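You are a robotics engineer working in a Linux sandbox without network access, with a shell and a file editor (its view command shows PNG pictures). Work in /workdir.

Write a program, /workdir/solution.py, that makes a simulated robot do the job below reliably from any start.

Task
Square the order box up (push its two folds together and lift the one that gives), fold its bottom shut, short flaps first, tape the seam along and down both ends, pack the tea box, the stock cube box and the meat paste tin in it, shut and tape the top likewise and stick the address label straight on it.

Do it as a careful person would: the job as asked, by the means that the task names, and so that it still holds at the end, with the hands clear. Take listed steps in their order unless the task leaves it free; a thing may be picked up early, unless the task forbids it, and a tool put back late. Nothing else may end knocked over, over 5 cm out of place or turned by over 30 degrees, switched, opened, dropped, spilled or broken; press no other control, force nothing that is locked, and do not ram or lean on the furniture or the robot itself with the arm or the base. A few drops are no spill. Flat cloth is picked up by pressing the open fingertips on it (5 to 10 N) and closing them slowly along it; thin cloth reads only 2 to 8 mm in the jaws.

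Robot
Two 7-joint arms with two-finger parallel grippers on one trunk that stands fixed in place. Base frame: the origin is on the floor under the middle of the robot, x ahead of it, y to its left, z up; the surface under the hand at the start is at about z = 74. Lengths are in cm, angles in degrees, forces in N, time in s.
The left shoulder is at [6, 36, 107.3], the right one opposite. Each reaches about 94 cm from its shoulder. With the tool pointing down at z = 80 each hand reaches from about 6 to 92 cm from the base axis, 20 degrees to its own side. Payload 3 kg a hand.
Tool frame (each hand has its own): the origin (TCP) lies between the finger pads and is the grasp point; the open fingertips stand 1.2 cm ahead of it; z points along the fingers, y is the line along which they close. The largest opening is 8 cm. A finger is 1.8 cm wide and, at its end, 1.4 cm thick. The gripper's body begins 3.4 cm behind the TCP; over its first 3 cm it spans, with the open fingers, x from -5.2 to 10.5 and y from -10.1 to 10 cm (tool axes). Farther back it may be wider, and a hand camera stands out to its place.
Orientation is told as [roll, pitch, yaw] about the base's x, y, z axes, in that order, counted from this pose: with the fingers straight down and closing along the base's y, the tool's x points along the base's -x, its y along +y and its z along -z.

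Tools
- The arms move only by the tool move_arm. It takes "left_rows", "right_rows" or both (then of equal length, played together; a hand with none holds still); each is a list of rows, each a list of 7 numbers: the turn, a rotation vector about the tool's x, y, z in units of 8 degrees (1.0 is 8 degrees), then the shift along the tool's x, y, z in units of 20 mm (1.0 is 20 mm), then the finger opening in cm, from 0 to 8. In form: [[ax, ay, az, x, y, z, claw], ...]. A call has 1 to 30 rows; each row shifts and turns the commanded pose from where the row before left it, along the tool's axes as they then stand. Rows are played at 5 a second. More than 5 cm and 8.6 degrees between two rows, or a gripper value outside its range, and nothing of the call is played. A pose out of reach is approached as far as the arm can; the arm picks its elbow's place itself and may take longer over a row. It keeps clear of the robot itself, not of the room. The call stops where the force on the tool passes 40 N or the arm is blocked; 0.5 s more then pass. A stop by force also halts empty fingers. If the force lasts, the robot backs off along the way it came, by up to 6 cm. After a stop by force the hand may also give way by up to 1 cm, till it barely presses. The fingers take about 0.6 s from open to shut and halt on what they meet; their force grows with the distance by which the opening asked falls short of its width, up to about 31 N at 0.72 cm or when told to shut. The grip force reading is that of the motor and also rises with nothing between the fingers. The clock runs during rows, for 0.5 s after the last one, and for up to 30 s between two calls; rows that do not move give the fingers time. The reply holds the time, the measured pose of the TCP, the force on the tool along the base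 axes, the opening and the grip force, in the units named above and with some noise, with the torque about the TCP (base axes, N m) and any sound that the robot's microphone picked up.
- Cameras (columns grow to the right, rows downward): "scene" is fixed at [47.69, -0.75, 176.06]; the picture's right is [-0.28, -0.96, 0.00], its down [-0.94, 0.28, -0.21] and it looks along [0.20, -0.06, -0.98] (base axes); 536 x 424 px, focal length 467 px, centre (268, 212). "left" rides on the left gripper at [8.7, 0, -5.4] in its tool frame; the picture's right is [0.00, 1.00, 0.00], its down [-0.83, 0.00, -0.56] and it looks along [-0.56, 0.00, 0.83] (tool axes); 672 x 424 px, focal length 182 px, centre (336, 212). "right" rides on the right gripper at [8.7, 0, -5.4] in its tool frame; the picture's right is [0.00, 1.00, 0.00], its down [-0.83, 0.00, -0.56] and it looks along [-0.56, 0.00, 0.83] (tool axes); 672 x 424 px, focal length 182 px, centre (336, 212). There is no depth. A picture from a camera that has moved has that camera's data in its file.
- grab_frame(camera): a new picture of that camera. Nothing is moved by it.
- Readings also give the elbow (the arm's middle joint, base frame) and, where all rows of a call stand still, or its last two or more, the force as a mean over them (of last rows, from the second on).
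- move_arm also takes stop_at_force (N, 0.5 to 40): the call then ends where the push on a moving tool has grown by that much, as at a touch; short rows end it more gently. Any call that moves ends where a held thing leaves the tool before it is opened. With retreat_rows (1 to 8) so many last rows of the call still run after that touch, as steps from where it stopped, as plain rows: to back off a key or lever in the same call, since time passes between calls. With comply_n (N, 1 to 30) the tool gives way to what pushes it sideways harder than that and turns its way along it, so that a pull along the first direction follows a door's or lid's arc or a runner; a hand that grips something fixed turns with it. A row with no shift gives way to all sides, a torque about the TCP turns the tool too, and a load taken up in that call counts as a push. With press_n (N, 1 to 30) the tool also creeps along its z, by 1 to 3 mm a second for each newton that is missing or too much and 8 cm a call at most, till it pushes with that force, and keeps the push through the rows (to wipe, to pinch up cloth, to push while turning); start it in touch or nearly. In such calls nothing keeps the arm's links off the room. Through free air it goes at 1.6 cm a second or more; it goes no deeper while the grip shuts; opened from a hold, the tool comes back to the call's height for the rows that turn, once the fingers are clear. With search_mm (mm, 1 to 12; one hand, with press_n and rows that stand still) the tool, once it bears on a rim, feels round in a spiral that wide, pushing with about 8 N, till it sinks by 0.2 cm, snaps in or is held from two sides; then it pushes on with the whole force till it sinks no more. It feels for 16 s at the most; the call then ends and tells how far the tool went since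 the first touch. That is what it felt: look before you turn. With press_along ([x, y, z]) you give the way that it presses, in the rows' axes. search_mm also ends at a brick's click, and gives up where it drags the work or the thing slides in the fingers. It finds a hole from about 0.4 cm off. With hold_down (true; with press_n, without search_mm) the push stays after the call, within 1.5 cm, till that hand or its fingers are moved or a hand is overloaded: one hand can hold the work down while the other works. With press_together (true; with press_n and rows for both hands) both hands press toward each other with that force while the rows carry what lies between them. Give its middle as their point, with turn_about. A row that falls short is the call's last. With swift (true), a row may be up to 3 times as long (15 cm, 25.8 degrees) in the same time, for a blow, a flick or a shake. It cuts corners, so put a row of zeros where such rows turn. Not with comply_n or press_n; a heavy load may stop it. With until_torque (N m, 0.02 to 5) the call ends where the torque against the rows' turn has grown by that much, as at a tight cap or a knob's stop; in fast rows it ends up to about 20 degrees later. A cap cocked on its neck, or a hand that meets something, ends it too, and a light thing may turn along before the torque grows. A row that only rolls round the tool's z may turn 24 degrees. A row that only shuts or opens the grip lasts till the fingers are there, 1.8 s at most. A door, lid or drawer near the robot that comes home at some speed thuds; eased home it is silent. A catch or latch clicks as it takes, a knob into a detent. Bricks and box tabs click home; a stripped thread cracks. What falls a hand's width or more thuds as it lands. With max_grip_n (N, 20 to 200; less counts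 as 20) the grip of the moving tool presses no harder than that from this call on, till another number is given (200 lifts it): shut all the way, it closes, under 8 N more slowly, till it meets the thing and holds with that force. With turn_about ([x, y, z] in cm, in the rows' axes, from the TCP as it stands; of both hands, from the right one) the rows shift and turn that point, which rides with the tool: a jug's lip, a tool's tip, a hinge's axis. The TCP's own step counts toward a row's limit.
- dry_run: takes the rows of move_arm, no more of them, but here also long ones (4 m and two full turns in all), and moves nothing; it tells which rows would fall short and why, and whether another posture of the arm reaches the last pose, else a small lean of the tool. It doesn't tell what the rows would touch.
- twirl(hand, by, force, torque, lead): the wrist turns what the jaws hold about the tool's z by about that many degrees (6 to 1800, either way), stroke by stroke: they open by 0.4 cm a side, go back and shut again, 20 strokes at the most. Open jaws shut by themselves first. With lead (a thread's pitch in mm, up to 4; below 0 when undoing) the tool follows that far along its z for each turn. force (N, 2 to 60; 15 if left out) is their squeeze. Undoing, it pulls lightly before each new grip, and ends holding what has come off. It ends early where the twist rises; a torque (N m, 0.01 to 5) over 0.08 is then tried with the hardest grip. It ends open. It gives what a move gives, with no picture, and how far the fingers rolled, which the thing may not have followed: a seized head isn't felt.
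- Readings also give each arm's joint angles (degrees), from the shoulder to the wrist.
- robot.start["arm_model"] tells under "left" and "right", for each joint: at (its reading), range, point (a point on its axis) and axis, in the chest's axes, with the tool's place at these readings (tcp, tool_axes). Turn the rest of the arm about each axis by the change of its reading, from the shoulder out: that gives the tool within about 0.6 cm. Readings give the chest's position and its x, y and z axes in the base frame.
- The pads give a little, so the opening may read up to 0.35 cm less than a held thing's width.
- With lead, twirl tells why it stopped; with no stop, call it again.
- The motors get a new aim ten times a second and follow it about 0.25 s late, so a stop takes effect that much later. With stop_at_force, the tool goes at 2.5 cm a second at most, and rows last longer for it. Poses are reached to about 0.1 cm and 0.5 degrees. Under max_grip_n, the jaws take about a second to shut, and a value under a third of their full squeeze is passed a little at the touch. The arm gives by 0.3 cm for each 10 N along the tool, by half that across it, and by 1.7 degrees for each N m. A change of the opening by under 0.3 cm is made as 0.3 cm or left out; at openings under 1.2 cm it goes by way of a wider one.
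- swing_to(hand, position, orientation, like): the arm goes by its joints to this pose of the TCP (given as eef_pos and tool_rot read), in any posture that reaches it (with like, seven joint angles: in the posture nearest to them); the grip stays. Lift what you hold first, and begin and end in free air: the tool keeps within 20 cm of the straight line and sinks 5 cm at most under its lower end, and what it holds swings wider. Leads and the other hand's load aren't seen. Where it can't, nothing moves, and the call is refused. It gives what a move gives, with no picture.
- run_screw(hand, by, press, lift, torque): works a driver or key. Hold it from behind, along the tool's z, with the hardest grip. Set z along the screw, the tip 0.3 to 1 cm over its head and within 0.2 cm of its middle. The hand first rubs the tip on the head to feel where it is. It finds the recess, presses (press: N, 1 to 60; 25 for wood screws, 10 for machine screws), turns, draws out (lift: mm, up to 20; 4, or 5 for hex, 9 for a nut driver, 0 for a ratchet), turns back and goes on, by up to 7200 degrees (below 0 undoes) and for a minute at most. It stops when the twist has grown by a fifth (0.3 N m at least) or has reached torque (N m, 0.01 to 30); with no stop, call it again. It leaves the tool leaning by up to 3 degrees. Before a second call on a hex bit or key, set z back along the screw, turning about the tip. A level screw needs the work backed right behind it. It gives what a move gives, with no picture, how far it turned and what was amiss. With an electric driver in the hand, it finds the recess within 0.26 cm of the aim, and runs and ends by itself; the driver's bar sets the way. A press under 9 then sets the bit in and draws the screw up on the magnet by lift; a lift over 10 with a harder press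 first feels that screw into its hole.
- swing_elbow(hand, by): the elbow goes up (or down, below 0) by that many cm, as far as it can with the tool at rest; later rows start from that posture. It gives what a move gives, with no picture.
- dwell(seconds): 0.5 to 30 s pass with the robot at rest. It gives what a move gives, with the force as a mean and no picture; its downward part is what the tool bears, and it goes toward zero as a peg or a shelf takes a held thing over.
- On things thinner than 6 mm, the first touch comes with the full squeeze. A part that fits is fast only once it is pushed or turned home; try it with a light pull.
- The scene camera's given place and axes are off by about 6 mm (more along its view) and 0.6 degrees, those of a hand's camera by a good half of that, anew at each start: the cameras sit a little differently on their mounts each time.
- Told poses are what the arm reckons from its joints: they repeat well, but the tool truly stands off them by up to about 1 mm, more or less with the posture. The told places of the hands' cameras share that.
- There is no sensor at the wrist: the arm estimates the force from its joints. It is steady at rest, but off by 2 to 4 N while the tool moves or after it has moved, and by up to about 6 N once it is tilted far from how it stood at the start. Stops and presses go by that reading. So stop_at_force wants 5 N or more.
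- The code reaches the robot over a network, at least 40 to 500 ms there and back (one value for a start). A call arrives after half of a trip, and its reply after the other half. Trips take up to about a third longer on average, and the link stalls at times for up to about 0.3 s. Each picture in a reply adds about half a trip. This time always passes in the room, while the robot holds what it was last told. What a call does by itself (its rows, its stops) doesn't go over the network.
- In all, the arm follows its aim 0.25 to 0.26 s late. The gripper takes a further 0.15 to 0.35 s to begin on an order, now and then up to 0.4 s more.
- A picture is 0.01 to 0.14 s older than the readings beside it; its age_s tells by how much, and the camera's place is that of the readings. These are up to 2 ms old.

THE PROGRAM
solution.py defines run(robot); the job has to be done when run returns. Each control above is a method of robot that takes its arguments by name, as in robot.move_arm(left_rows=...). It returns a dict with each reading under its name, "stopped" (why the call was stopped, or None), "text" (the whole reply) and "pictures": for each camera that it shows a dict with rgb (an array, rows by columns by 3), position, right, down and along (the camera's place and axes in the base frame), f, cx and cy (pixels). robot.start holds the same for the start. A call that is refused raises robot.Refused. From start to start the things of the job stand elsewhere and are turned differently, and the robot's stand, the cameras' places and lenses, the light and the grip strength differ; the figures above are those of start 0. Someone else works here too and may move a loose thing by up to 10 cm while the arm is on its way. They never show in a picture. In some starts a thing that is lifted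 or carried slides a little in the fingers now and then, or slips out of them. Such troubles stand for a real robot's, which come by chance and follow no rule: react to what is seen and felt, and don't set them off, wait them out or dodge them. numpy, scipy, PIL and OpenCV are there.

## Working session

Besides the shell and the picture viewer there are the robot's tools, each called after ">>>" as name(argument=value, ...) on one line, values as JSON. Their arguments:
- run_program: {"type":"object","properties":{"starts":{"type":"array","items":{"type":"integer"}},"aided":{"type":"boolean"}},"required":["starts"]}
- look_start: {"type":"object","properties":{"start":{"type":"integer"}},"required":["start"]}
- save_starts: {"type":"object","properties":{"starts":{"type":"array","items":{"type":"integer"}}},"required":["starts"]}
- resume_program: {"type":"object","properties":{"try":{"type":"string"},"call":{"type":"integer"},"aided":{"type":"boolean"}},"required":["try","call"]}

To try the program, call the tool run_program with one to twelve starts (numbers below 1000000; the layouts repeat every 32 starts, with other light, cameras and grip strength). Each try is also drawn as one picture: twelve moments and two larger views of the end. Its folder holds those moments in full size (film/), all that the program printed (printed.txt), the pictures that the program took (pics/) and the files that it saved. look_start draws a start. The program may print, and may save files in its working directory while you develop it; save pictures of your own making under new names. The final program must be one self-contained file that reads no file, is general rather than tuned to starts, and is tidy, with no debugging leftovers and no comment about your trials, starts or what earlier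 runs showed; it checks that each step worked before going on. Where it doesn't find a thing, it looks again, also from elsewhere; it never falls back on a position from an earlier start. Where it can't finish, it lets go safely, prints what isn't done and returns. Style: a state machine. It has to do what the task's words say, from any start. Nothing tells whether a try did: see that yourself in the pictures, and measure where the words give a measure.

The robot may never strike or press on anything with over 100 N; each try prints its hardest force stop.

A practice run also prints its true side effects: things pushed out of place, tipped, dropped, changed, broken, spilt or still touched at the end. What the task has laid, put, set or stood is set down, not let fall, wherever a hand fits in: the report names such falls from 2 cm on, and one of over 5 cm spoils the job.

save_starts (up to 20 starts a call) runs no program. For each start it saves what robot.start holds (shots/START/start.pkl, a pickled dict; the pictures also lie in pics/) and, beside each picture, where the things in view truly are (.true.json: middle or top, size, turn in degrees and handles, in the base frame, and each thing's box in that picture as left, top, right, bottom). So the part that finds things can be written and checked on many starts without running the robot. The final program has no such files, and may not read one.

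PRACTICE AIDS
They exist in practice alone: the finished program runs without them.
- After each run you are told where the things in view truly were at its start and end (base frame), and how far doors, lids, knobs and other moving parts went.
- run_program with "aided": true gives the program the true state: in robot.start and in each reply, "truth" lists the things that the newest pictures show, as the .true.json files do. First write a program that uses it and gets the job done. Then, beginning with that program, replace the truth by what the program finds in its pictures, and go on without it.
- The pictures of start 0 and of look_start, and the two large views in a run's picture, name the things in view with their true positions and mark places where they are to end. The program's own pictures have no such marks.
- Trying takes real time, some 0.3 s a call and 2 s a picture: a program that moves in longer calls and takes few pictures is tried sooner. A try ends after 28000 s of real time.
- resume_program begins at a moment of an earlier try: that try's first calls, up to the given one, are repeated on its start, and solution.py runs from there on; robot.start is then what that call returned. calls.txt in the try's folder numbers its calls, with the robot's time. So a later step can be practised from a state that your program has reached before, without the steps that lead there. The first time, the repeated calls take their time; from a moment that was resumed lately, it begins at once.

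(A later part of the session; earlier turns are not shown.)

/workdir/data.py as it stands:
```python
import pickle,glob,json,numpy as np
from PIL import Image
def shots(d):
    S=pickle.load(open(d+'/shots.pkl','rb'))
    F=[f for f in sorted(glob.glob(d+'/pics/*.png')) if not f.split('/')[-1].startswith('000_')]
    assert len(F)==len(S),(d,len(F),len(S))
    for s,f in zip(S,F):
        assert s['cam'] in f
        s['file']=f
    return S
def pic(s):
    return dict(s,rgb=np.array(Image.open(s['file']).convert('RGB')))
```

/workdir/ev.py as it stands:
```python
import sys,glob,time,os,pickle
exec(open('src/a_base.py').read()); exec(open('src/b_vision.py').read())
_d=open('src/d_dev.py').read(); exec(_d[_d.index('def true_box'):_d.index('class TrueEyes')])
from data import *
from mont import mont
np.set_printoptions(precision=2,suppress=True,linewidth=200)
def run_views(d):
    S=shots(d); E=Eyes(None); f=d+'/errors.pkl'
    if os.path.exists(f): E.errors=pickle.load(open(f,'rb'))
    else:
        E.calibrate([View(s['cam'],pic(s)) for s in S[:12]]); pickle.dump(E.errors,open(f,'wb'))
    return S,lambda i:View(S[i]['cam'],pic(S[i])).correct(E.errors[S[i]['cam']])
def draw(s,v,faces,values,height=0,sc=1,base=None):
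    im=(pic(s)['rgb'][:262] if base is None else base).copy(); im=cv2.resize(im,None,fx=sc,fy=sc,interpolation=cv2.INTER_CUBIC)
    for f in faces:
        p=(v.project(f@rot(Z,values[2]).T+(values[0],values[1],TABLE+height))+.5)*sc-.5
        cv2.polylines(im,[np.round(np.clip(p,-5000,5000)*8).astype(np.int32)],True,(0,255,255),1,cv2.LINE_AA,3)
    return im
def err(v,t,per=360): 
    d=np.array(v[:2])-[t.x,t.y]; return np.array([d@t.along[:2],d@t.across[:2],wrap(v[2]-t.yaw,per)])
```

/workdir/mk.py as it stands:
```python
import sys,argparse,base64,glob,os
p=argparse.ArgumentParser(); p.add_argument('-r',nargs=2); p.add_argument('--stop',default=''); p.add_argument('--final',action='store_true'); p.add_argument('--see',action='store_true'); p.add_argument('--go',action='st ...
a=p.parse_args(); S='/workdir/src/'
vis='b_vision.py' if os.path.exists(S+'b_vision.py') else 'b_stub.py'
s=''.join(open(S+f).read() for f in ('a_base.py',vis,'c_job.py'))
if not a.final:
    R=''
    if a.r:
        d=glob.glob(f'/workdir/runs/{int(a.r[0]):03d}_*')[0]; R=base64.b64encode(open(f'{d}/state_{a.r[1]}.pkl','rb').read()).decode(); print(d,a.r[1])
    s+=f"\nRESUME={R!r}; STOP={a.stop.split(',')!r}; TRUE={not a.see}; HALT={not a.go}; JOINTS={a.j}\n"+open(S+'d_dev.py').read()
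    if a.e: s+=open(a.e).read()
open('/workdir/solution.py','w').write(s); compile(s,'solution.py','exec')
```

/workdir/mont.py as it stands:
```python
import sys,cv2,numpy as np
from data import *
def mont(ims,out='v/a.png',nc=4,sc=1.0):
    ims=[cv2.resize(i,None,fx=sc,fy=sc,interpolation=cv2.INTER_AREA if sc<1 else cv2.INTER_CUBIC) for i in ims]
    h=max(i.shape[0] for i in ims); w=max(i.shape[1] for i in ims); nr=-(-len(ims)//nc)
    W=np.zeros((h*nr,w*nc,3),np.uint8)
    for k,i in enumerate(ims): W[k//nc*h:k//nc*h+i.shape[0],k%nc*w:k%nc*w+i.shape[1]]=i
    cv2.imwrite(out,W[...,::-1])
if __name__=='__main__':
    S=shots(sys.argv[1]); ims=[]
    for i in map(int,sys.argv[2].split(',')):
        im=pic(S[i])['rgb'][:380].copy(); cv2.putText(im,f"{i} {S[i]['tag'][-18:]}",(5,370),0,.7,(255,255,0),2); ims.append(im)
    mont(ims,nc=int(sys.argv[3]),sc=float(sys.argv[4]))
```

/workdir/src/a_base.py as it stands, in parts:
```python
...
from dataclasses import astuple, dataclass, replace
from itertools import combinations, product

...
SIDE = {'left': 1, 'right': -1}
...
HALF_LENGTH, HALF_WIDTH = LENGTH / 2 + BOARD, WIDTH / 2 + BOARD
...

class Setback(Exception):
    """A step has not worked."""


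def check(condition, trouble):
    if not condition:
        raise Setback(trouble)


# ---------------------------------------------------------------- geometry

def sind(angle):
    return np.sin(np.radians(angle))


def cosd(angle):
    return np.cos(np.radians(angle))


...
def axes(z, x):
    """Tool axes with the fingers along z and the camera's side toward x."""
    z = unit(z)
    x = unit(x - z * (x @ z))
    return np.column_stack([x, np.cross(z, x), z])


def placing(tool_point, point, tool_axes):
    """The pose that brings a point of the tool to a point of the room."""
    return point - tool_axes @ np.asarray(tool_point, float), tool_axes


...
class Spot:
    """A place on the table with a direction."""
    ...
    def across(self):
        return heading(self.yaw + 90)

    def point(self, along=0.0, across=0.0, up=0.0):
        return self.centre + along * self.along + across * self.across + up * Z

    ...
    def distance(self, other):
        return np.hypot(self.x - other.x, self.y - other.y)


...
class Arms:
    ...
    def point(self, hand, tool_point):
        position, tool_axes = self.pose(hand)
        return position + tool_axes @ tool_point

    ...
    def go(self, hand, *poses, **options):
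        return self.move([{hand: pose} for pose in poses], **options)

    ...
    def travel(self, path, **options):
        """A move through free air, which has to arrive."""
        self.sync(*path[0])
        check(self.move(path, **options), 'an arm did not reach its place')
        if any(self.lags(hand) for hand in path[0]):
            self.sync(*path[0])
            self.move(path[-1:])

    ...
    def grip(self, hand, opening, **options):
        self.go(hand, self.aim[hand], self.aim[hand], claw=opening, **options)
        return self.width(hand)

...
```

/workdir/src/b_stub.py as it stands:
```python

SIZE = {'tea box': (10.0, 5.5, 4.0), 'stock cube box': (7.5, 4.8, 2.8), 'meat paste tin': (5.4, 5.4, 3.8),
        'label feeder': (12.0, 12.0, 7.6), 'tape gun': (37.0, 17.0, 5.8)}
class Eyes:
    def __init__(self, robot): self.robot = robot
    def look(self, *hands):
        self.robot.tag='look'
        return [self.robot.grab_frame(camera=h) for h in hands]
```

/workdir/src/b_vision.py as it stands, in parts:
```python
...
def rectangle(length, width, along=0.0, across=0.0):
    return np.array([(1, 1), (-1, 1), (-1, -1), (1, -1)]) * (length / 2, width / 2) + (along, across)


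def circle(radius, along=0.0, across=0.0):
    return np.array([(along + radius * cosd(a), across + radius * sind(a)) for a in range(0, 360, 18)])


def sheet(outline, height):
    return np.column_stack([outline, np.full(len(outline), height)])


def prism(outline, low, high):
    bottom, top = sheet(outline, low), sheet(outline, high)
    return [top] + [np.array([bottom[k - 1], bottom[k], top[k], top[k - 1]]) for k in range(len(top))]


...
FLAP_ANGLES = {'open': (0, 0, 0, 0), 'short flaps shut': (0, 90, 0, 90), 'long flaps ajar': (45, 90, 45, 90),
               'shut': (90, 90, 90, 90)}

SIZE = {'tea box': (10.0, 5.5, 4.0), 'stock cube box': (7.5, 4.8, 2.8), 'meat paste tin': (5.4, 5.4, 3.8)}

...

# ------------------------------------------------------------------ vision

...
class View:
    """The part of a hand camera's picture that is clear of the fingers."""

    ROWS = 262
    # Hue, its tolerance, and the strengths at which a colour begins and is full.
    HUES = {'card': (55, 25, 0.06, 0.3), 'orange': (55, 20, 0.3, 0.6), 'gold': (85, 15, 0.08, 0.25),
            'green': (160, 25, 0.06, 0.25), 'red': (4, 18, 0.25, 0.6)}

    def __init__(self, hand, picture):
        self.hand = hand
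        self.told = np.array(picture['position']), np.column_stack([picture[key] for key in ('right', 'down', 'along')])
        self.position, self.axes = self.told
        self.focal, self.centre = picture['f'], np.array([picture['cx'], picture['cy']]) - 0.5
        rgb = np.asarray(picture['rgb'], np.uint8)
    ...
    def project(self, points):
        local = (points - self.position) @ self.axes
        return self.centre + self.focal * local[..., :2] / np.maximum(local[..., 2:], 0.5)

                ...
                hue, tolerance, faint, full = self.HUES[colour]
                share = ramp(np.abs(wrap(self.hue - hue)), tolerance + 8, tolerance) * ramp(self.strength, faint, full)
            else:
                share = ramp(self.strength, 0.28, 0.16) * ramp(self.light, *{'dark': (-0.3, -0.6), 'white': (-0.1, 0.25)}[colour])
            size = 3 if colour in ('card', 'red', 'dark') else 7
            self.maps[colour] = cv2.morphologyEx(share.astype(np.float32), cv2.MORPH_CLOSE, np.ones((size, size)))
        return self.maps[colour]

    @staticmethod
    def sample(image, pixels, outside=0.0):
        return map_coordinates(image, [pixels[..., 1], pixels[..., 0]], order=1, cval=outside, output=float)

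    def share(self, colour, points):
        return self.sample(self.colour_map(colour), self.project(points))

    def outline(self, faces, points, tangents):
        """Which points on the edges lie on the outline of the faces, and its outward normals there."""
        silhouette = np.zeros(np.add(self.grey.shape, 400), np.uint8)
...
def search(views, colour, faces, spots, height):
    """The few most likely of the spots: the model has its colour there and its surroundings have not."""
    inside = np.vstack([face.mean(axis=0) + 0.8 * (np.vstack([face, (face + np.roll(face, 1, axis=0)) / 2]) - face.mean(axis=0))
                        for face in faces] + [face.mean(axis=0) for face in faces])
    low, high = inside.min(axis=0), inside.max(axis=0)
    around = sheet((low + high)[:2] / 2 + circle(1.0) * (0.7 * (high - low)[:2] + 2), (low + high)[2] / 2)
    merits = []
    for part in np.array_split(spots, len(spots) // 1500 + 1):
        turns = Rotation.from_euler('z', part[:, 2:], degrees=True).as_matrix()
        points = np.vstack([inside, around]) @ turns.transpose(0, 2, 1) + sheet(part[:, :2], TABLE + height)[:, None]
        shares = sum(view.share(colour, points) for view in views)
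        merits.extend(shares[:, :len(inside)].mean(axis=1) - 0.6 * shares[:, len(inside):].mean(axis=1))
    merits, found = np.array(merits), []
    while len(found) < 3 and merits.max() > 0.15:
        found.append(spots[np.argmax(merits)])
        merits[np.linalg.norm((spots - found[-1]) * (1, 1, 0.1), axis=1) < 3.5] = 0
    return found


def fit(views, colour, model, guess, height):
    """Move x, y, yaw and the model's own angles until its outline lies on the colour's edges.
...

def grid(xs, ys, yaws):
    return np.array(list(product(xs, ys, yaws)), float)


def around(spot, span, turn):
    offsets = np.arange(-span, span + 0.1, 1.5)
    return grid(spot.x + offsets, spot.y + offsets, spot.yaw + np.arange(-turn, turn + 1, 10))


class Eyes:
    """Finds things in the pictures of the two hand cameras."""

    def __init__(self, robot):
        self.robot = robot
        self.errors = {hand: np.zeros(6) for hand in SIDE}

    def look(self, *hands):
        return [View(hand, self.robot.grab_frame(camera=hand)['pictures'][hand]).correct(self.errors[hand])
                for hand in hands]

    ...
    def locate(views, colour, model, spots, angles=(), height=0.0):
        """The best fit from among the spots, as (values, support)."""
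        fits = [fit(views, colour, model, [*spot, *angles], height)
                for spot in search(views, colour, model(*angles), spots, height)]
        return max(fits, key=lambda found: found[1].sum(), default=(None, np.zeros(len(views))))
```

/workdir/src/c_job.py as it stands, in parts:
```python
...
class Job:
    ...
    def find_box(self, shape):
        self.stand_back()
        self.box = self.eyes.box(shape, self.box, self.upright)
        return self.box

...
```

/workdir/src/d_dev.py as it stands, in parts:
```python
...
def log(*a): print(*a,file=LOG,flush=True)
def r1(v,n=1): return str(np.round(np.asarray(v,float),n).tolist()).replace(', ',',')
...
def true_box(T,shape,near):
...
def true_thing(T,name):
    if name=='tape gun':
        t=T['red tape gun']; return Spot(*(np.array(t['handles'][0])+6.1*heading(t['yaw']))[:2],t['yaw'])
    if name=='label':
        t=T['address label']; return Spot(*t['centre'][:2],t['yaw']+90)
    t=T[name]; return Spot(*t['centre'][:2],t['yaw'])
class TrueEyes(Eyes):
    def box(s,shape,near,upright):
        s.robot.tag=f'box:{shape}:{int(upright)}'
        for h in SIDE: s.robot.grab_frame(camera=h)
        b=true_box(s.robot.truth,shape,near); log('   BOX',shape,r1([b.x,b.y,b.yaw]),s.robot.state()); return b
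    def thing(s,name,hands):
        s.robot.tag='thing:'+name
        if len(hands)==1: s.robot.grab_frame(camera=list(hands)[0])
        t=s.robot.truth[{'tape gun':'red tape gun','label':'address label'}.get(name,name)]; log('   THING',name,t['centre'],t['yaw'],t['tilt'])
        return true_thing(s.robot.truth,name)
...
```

```bash
cd /workdir; cat > ev4.py <<'E'
from ev import *
out=[]
for d in sorted(glob.glob('runs/062*')):
    S,V=run_views(d); T=S[15]['known']; t=true_thing(T,'tape gun')
    vs=[V(i) for i in (1,3,5,9,11,13)]+([V(26)] if len(S)>26 else [])
    m=lambda l,w,lo,hi,ha,hc,r,hz: prism(rectangle(l,w,-6.1),lo,hi)+[sheet(circle(r,ha,hc),hz)]
    v,q=fit(vs,'red',m,[t.x,t.y,t.yaw,13.6,2.1,1.7,4.1,6.9,2.5,3.6,5.4],0)
    print(err(v,t),v[3:],q); out.append(np.r_[err(v,t),v[3:]])
print(np.mean(out,0))
for d in sorted(glob.glob('runs/062*')):
    S,V=run_views(d); T=S[15]['known']; t=true_thing(T,'label'); f=true_thing(T,'label feeder'); f.yaw+=90
    vs=[V(i) for i in (0,2,4,8,10,12)]
    v,q=fit(vs,'white',lambda l,w,h:[sheet(rectangle(l,w,-5.7+l/2),h)],[t.x,t.y,t.yaw,9.6,7.6,7.5],0)
    v2,q=fit(vs,'dark',lambda l,w,h:prism(rectangle(l,w),0,h),[f.x,f.y,f.yaw,11,11,7.3],0)
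    print(err(v,t),v[3:],err(v2,f),v2[3:],q)
E
python ev4.py
```

```text
[0.47 0.07 0.01] [12.74  2.    1.57  4.29  6.34  2.67  3.63  5.38] [0.98 0.98 0.98 0.77 0.98 0.98 0.96]
[0.65 0.01 0.2 ] [12.86  1.96  1.72  4.35  6.32  2.66  3.62  5.4 ] [0.97 1.   0.98 0.96 0.99 0.98 1.  ]
[0.61 0.11 0.19] [12.79  1.76  1.55  4.54  6.32  2.7   3.69  5.48] [0.98 0.98 0.98 0.69 0.98 0.98]
[0.51 0.17 0.47] [12.73  2.    1.78  4.4   6.36  2.62  3.6   5.45] [0.97 0.98 0.98 0.97 0.98 0.98 0.94]
[0.5  0.02 0.37] [12.71  1.95  1.64  4.32  6.33  2.7   3.6   5.38] [0.98 0.98 0.97 0.   0.98 0.98 0.96]
[0.51 0.01 0.07] [12.88  1.98  1.95  4.29  6.2   2.71  3.63  5.34] [0.95 1.   0.99 0.85 0.98 0.98 0.98]
[ 0.54  0.06  0.22 12.78  1.94  1.7   4.36  6.31  2.68  3.63  5.4 ]
[0.08 0.09 0.1 ] [9.69 7.63 7.51] [0.54 0.15 0.14] [10.94 11.97  7.23] [0.93 0.84 0.8  0.88 0.82 0.91]
[ 0.02 -0.06  0.07] [9.77 7.64 7.52] [ 0.39 -0.08 -0.03] [11.14 12.01  7.35] [0.92 0.89 0.93 0.73 0.91 0.95]
[-0.25  0.13 -0.18] [9.9  7.71 7.5 ] [ 0.14  0.29 -0.09] [10.86 12.04  7.33] [0.99 0.69 0.69 0.62 0.99 0.99]
[-0.01 -0.09 -0.54] [9.81 7.72 7.46] [ 0.36  0.12 -0.74] [10.74 11.91  7.36] [0.91 0.61 0.73 0.61 0.91 0.96]
[-0.09  0.16  0.34] [9.73 7.67 7.56] [0.16 0.36 0.51] [10.67 12.12  7.52] [0.81 0.55 0.67 0.54 0.96 0.98]
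[-0.07  0.01 -0.34] [9.93 7.78 7.51] [ 0.23  0.04 -0.53] [11.25 11.89  7.2 ] [0.92 0.71 0.71 0.66 0.99 0.98]
```

```bash
cd /workdir; python mk.py -r 62 266 2>&1 | tail -1; ls runs/062_start0/film; sed -i 's/d=glob.glob(f.\/workdir\/runs\/{int(a.r\[0\]):03d}_\*.)\[0\]/d="\/workdir\/runs\/"+a.r[0]/' mk.py; grep -n 'runs' mk.py; python - <<'E'
import os; os.chdir('/workdir')
from data import *
from mont import mont
S=shots('runs/062_start0')
mont([pic(S[i])['rgb'][20:130,330:480] for i in (61,66)],nc=2,sc=5)
print([t for t in S[66]['truth'] if 'label' in t['name']])
E
```

```text
FileNotFoundError: [Errno 2] No such file or directory: '/workdir/runs/062_start3/state_266.pkl'
00_0s.png
01_25s.png
02_70s.png
03_94s.png
04_119s.png
05_148s.png
06_214s.png
07_270s.png
08_338s.png
09_421s.png
10_585s.png
11_652s.png
9:        d="/workdir/runs/"+a.r[0]; R=base64.b64encode(open(f'{d}/state_{a.r[1]}.pkl','rb').read()).decode(); print(d,a.r[1])
[{'name': 'address label', 'centre': [57.0, 28.5, 81.5], 'size': [7.6, 11.4, 0.0], 'yaw': -74.0, 'tilt': 0, 'foot_top_z': [81.5, 81.5]}, {'name': 'label feeder', 'centre': [58.1, 28.9, 77.7], 'size': [12.0, 11.8, 7.5], 'yaw': -74.0, 'tilt': 0, 'foot_top_z': [74.0, 81.5]}]
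```

View /workdir/v/a.png

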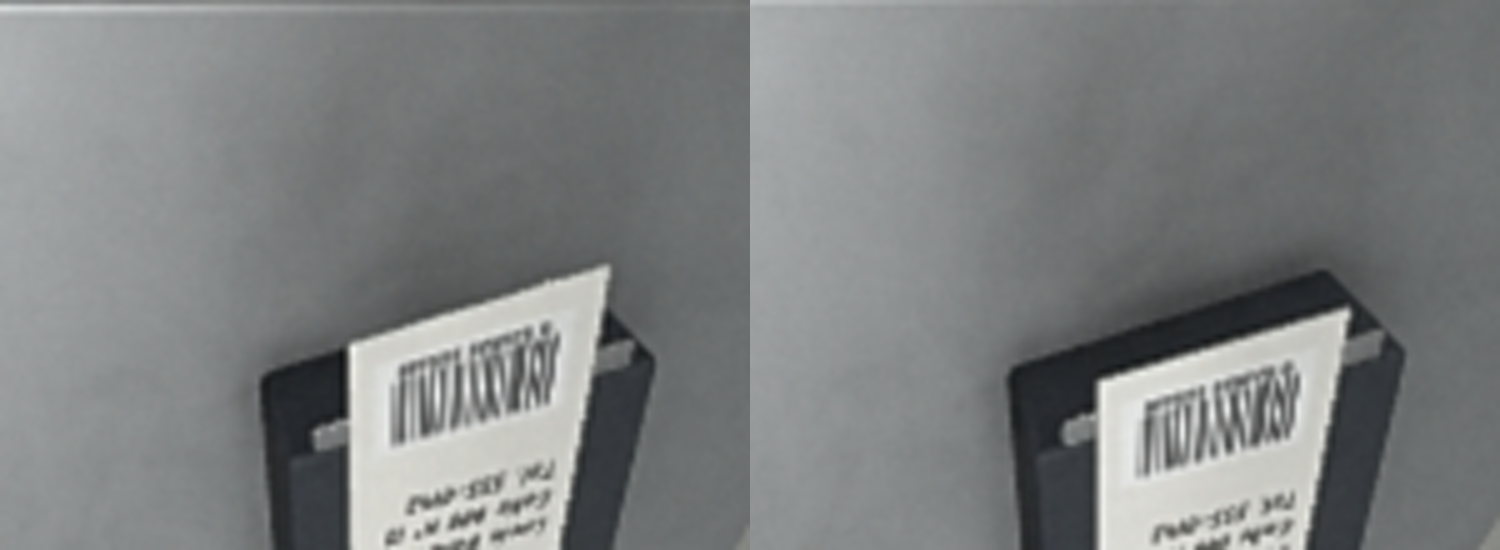

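```bash
cd /workdir; mv src/b_vision.py src/b_vision_new.py; cat > e.py <<'E'
def experiment(job,spy):
    arms=job.arms
    job.find_box('shut')
    def pose(spot, along, up, pitch, ahead):
        return placing((0, 0, ahead), spot.point(along, 0, up), axes(spot.along * cosd(pitch) - Z * sind(pitch), spot.across))
    label = job.eyes.thing('label', SIDE)
    def see():
        o=spy.grab_frame(camera='left'); t=[x for x in o['truth'] if x['name']=='address label']
        if t: t=t[0]; log('     L',r1([(np.array(t['centre'])-label.centre)@label.along,t['centre'][2]-74]),t['tilt'],t['foot_top_z'])
    arms.travel([{'left': pose(label, -3.8, 13, 50, 9)}], claw=5)
    arms.go('left', pose(label, -3.8, 7.8, 50, 5), pose(label, -3.8, 7.8, 50, 1.2), step=0.5, stop_at_force=8); see()
    arms.go('left', pose(label, -1.9, 7.65, 50, 3.3), step=0.4, claw=2.5); see()
    arms.grip('left', 0); see()
    arms.go('left', pose(label, -1.9, 9, 50, 3.3), step=1.5); see()
    arms.go('left', pose(label, -1.9, 11, 50, 3.3), step=1.5); see()
    arms.go('left', pose(label, -6, job.deck + 11, 50, 3.3), step=1.5); see()
E
python mk.py -r 062_start0 266 -e e.py
```

```text
/workdir/runs/062_start0 266
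```

>>> resume_program(try="062_start0", call=266, aided=true)

```text
start 0: the program ran to its end; ended at 572 s after 16 calls; force stops 0; side effects: order label is still touched; picture: runs/063_start0/film.png
truly, at the start (base frame, cm): order box middle [66.7, -2.1, 74.2], turned -97.0 degrees; tea box middle [49.4, 14.7, 76.0], turned -91.0 degrees; order box inside top [62.3, -1.6, 82.8], turned -97.0 degrees; stock cube box middle [72.5, -39.1, 75.4], turned 44.0 degrees; meat paste tin middle [61.5, -39.3, 75.9], turned 168.0 degrees; address label middle [55.6, 28.2, 81.5], turned -74.0 degrees; label feeder middle [58.1, 28.9, 77.7], turned -74.0 degrees; order box left bottom flap middle [58.2, 2.5, 74.9], turned to 0.0 degrees (shut 90.0, open 0.0); order box back bottom flap middle [55.2, -17.8, 75.2], turned to 0.0 degrees (shut 90.0, open 0.0); order box back wall middle [64.5, -19.0, 75.2], turned to 178.0 degrees (shut 90.0, open 0.0); order box left wall middle [67.1, 1.3, 74.9], turned to 2.0 degrees (shut 90.0, open 0.0); order box front bottom flap middle [57.4, -0.9, 74.2], turned to 0.0 degrees (shut 90.0, open 0.0); order box back top flap middle [73.8, -20.2, 75.2], turned to 0.0 degrees (shut 90.0, open 0.0); order box left top flap middle [76.0, 0.2, 74.9], turned to 0.0 degrees (shut 90.0, open 0.0); order box front top flap middle [76.0, -3.4, 74.2], turned to 0.0 degrees (shut 90.0, open 0.0)
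truly, at the end (base frame, cm): order box middle [60.6, -18.2, 79.2], turned 168.0 degrees; address label middle [50.4, 26.7, 93.6], turned -74.0 degrees; label feeder middle [58.1, 28.9, 77.7], turned -74.0 degrees; order box front top flap middle [61.4, -13.9, 84.3], turned to 90.2 degrees (shut 90.0, open 0.0); order box back wall middle [63.4, -1.0, 79.2], turned to 92.2 degrees (shut 90.0, open 0.0); order box back top flap middle [62.6, -5.3, 84.3], turned to 90.3 degrees (shut 90.0, open 0.0); order box right top flap middle [54.3, -7.9, 83.8], turned to 91.0 degrees (shut 90.0, open 0.0); order box right wall middle [50.1, -7.1, 79.2], turned to 87.8 degrees (shut 90.0, open 0.0); order box left top flap middle [69.7, -11.4, 83.8], turned to 90.9 degrees (shut 90.0, open 0.0)
truly, parts that move: order box left bottom flap turns from 90 (shut) to 0 (open) degrees: 0 at the start, 0 to 152.4 on the way, 89.7 at the end; order box back bottom flap turns from 90 (shut) to 0 (open) degrees: 0 at the start, -1.5 to 90.4 on the way, 90 at the end; order box back wall turns from 90 (shut) to 0 (open) degrees: 178 at the start, 47.8 to 178 on the way, 92.2 at the end; order box left wall turns from 90 (shut) to 0 (open) degrees: 2 at the start, 2 to 132.2 on the way, 87.8 at the end; order box front bottom flap turns from 90 (shut) to 0 (open) degrees: 0 at the start, -1.5 to 90.3 on the way, 90 at the end; order box back top flap turns from 90 (shut) to 0 (open) degrees: 0 at the start, -0.2 to 90.3 on the way, 90.3 at the end; order box left top flap turns from 90 (shut) to 0 (open) degrees: 0 at the start, 0 to 158.5 on the way, 90.9 at the end; order box front top flap turns from 90 (shut) to 0 (open) degrees: 0 at the start, -0.9 to 90.3 on the way, 90.2 at the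 end
```

```bash
cd /workdir; D=$(ls -d runs/* | tail -1); cat $D/log.txt | cut -c1-200; python mont.py $D 2,3,4,5,6,7 3 0.8
```

```text
267 t554 l[49.0,12.4,39.0] F[0,2,0] w7.95 r[49.1,-31.6,39.0] F[0,-2,0] w8.01  
   BOX shut [62.0,-9.6,-11.9] bbf90 btf90 fbf90 ftf90 lbf90 ltf91 lw88 rbf90 rtf91 ([60.6, -18.2, 79.2], 168.0, 90)
   THING label [55.6, 28.2, 81.5] -74.0 0
270 t557 l[46.3,25.5,19.9] F[0,0,-1] w4.96  
271 t563 l[51.0,26.9,8.8] F[-1,1,-1] w4.96  
     L [0.0,7.5] 0 [81.4, 81.6]
273 t565 l[51.6,27.0,10.2] F[-1,0,-2] w2.46  
     L [0.3,8.5] 0 [81.5, 83.5]
275 t567 l[51.6,27.0,10.2] F[-1,-1,-2] w0.08  
     L [0.6,9.0] 0 [81.5, 84.5]
277 t568 l[51.5,27.1,11.5] F[0,1,-3] w0.03  
     L [0.6,9.6] 18 [81.5, 85.6]
279 t570 l[51.6,27.1,13.6] F[-1,1,-1] w0.03  
     L [0.3,10.6] 33 [81.5, 87.8]
281 t572 l[47.6,25.9,24.2] F[0,1,-1] w0.03  
     L [-5.4,19.6] 59 [88.8, 98.4]
END bbf90 btf90 fbf90 ftf90 lbf90 ltf91 lw88 rbf90 rtf91 ([60.6, -18.2, 79.2], 168.0, 90)
```

View /workdir/v/a.png

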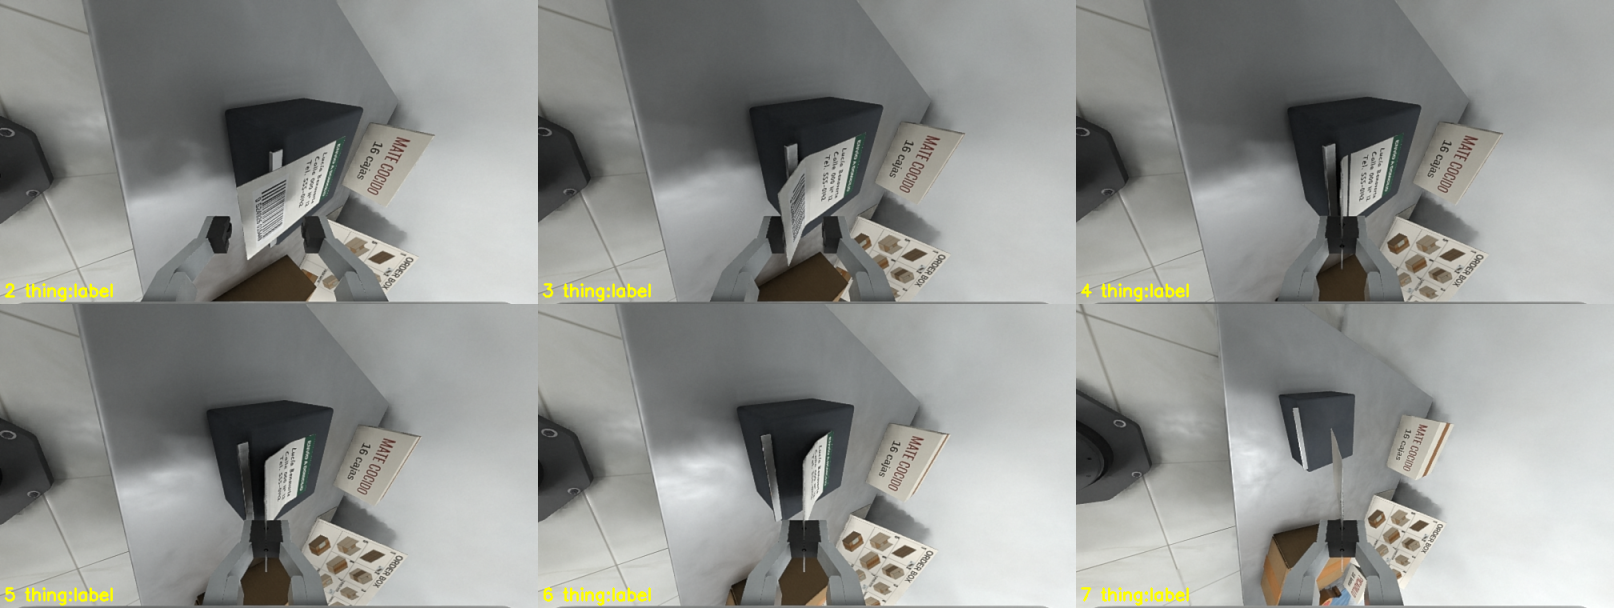

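```bash
cd /workdir; mv src/b_vision_new.py src/b_vision.py; cp src/c_job.py c_job_old.py; python - <<'E'
p='src/b_vision.py'; s=open(p).read()
a=s.index("SIZE = {"); b=s.index("# ------------------------------------------------------------------ vision")
s=s[:a]+'''GOODS = {'tea box': (10.0, 5.5, 4.0), 'stock cube box': (7.5, 4.8, 2.8), 'meat paste tin': (5.4, 5.4, 3.8)}

# For each thing on the table: its colour, the parts that have that colour and the ways it may be turned.
# The gun's Spot is where the jaws take it.
LOOKS = {
    'tea box': ('green', prism(rectangle(10.0, 5.5), 0, 4.0), range(0, 180, 20)),
    'stock cube box': ('orange', prism(rectangle(7.5, 4.8), 0, 2.8), range(0, 180, 20)),
    'meat paste tin': ('gold', [sheet(circle(2.7), 3.8)], [0]),
    'tape gun': ('red', prism(rectangle(12.8, 2.0, -5.55), 1.6, 4.3) + [sheet(circle(3.6, 6.85, 2.75), 5.4)],
                 range(-48, 49, 8)),
    'label feeder': ('dark', prism(rectangle(11.0, 12.0), 0, 7.3), range(-36, 37, 18)),
}
LABEL_PAPER = [sheet(rectangle(9.8, 7.6, -0.8), 0)]
FEEDER_HEIGHT = 7.5

# The room that each takes up, in blocks of length, width, height, along and across.
BLOCKS = {
    **{name: [(*size, 0, 0)] for name, size in GOODS.items()},
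    'tape gun': [(13, 2.4, 4.4, -5.5, 0), (10.6, 10.6, 5.8, 6.9, 2.7), (10, 6, 5.6, 14, -1.5)],
    'label feeder': [(14.2, 12, 7.7, -1.5, 0)],
}


'''+s[b:]
s=s.replace("'orange': (55, 20, 0.3, 0.6)","'orange': (55, 20, 0.3, 0.55)")
s=s.replace('''    """The few most likely of the spots: the model has its colour there and its surroundings have not."""''','''    """The likeliest of the spots, best first: the model has its colour there and its surroundings have not."""''')
s=s.replace('''    merits, found = np.array(merits), []
    while len(found) < 3 and merits.max() > 0.15:
        found.append(spots[np.argmax(merits)])
        merits[np.linalg.norm((spots - found[-1]) * (1, 1, 0.1), axis=1) < 3.5] = 0
    return found
''','''    merits = np.array(merits)
    while merits.max() > 0.15:
        best = spots[np.argmax(merits)]
        merits[np.linalg.norm((spots - best) * (1, 1, 0.03), axis=1) < 4] = 0
        yield best
''')
s=s.replace("    around = sheet(","    ring = sheet(").replace("np.vstack([inside, around])","np.vstack([inside, ring])")
a=s.index("    @staticmethod\n    def locate")
s=s[:a].rstrip()+'\n'
s=s.replace('''def grid(xs, ys, yaws):''','''def locate(views, colour, model, spots, angles=(), height=0.0, tries=8):
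    """The best fit from among the spots, and its support in each view."""
    fits = [((0, 0, 0), np.zeros(len(views)))]
    for spot in islice(search(views, colour, model(*angles), spots, height), tries):
        fits.append(fit(views, colour, model, [*spot, *angles], height))
        if fits[-1][1].mean() > 0.8:
            break
    values, support = max(fits, key=lambda found: found[1].max() + found[1].mean())
    return Spot(*values[:3]), support


def grid(xs, ys, yaws):''')
s=s.replace('''class Eyes:
    """Finds things in the pictures of the two hand cameras."""
''','''def see_box(views, shapes, spots, deck):
    """Which of the shapes the box has and where it is, or None."""
    models = {'flat': (partial(lying_tube, 2), ()), 'lying': (lying_tube, (63,)),
              **{shape: (partial(standing_box, deck), (90, *angles)) for shape, angles in FLAP_ANGLES.items()}}
    fits = {shape: locate(views, 'card', models[shape][0], spots, models[shape][1], tries=2) for shape in shapes}
    shape = max(fits, key=lambda shape: fits[shape][1].mean())
    spot, support = fits[shape]
    return (shape, spot) if support.mean() > 0.55 else None


def see_thing(views, name, height=0.0, near=None):
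    """Where the thing is, or None."""
    colour, faces, yaws = LOOKS[name]
    spots = around(near, 12, 0) if near else grid(np.arange(42, 97, 1.5), np.arange(-76, 53, 1.5), [0])
    spot, support = locate(views, colour, lambda: faces, np.vstack([spots * (1, 1, 0) + (0, 0, yaw) for yaw in yaws]),
                           height=height)
    return spot if support.max() > (0.45 if near else 0.68) else None


def see_label(views, near, height):
    spot, support = locate(views, 'white', lambda: LABEL_PAPER, around(near, 7.5, 30), height=height)
    return spot if support.max() > 0.7 else None


def see_tape(views, box, deck):
    """Whether tape covers both sides of the seam and runs down the near end."""
    def covered(points, beside):
        def strength(view, across):
            return view.sample(view.strength, view.project(points + across * box.across), np.nan)
        return max(np.mean(np.minimum(strength(view, -0.6), strength(view, 0.6))
                           > np.fmin(strength(view, -beside), strength(view, beside)) + 0.08) for view in views)
    return (covered(np.array([box.point(along, 0, deck) for along in range(-11, 12)]), 6) > 0.85
            and covered(np.array([box.point(-HALF_LENGTH, 0, deck - down) for down in (1, 1.5, 2, 2.5, 3)]), 6) > 0.7)


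class Cameras:
    """The two hand cameras."""
''')
open(p,'w').write(s)
p='src/a_base.py'; s=open(p).read()
s=s.replace('from itertools import combinations, product','from functools import partial\nfrom itertools import combinations, islice, product')
s=s.replace('''class Setback(Exception):
    """A step has not worked."""


def check(condition, trouble):
    if not condition:
        raise Setback(trouble)
''','''class Setback(Exception):
    """A step has not worked. The job goes on from the state back_to, or else tries the same one again."""

    def __init__(self, trouble, back_to=None):
        super().__init__(trouble)
        self.back_to = back_to


def check(condition, trouble, back_to=None):
    if not condition:
        raise Setback(trouble, back_to)
''')
open(p,'w').write(s)
s=open('ev.py').read().replace('Eyes(None)','Cameras(None)').replace("_d.index('class TrueEyes')","_d.index('# truth checks')"); open('ev.py','w').write(s)
s=open('src/d_dev.py').read().replace("class TrueEyes(Eyes):","# truth checks\nclass TrueEyes(Eyes):"); open('src/d_dev.py','w').write(s)
E
cat > ev5.py <<'E'
from ev import *
R={}
for d in sorted(glob.glob('runs/062*')):
    S,V=run_views(d)
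    for i,s in enumerate(S):
        if s['tag'].startswith('box') and s['cam']=='left':
            _,shape,up=s['tag'].split(':'); T=S[i+1]['known']; deck=10.64 if up=='1' else 18.87
            t=true_box(T,shape,Spot(0,0,-45)); vs=[V(i),V(i+1)]; t0=time.time(); near=around(Spot(t.x+4,t.y-5,t.yaw+7),12,20); o=''
            if shape in('flat','lying'):
                for m,a in ((partial(lying_tube,2),()),(lying_tube,(63,))):
                    sp,q=locate(vs,'card',m,near,a,tries=2); o+=f" {q.mean():.2f}"
                o+=str(err(astuple(see_box(vs,[shape],near,0)[1]),t))
            elif up=='0' or i>47 or d[-1]=='0':
                for sh,a in FLAP_ANGLES.items():
                    sp,q=locate(vs,'card',partial(standing_box,deck),near,(90,*a),tries=2); o+=f" {q.mean():.2f}"
                if shape in('shut','long flaps ajar'):
                    P=lambda al,ac,dn:np.mean([v.sample(v.strength,v.project(t.point(al,ac,deck-dn))[None]) for v in vs])
                    o+=f" tape {see_tape(vs,t,deck)} {P(-5,.6,0):.2f} {P(-5,-6,0):.2f} {P(-12.35,.6,2):.2f} {P(-12.35,-6,2):.2f}"
            if i in(12,33,38,43):
                for n in LOOKS:
                    sp=see_thing(vs,n); tt=true_thing(T,n)
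                    R.setdefault(n,[]).append('-' if sp is None else f"{sp.distance(tt):.1f}")
            if o: R.setdefault(shape+up,[]).append(f"{d[14:]:>2} {i:2}{o} |")
for k,r in R.items(): print(k); print(' '.join(r))
E
python ev5.py
```

```text
Traceback (most recent call last):
  File "/workdir/ev5.py", line 12, in <module>
    o+=str(err(astuple(see_box(vs,[shape],near,0)[1]),t))
                       ~~~~~~~~~~~~~~~~~~~~~~~~~~^^^
TypeError: 'NoneType' object is not subscriptable
```

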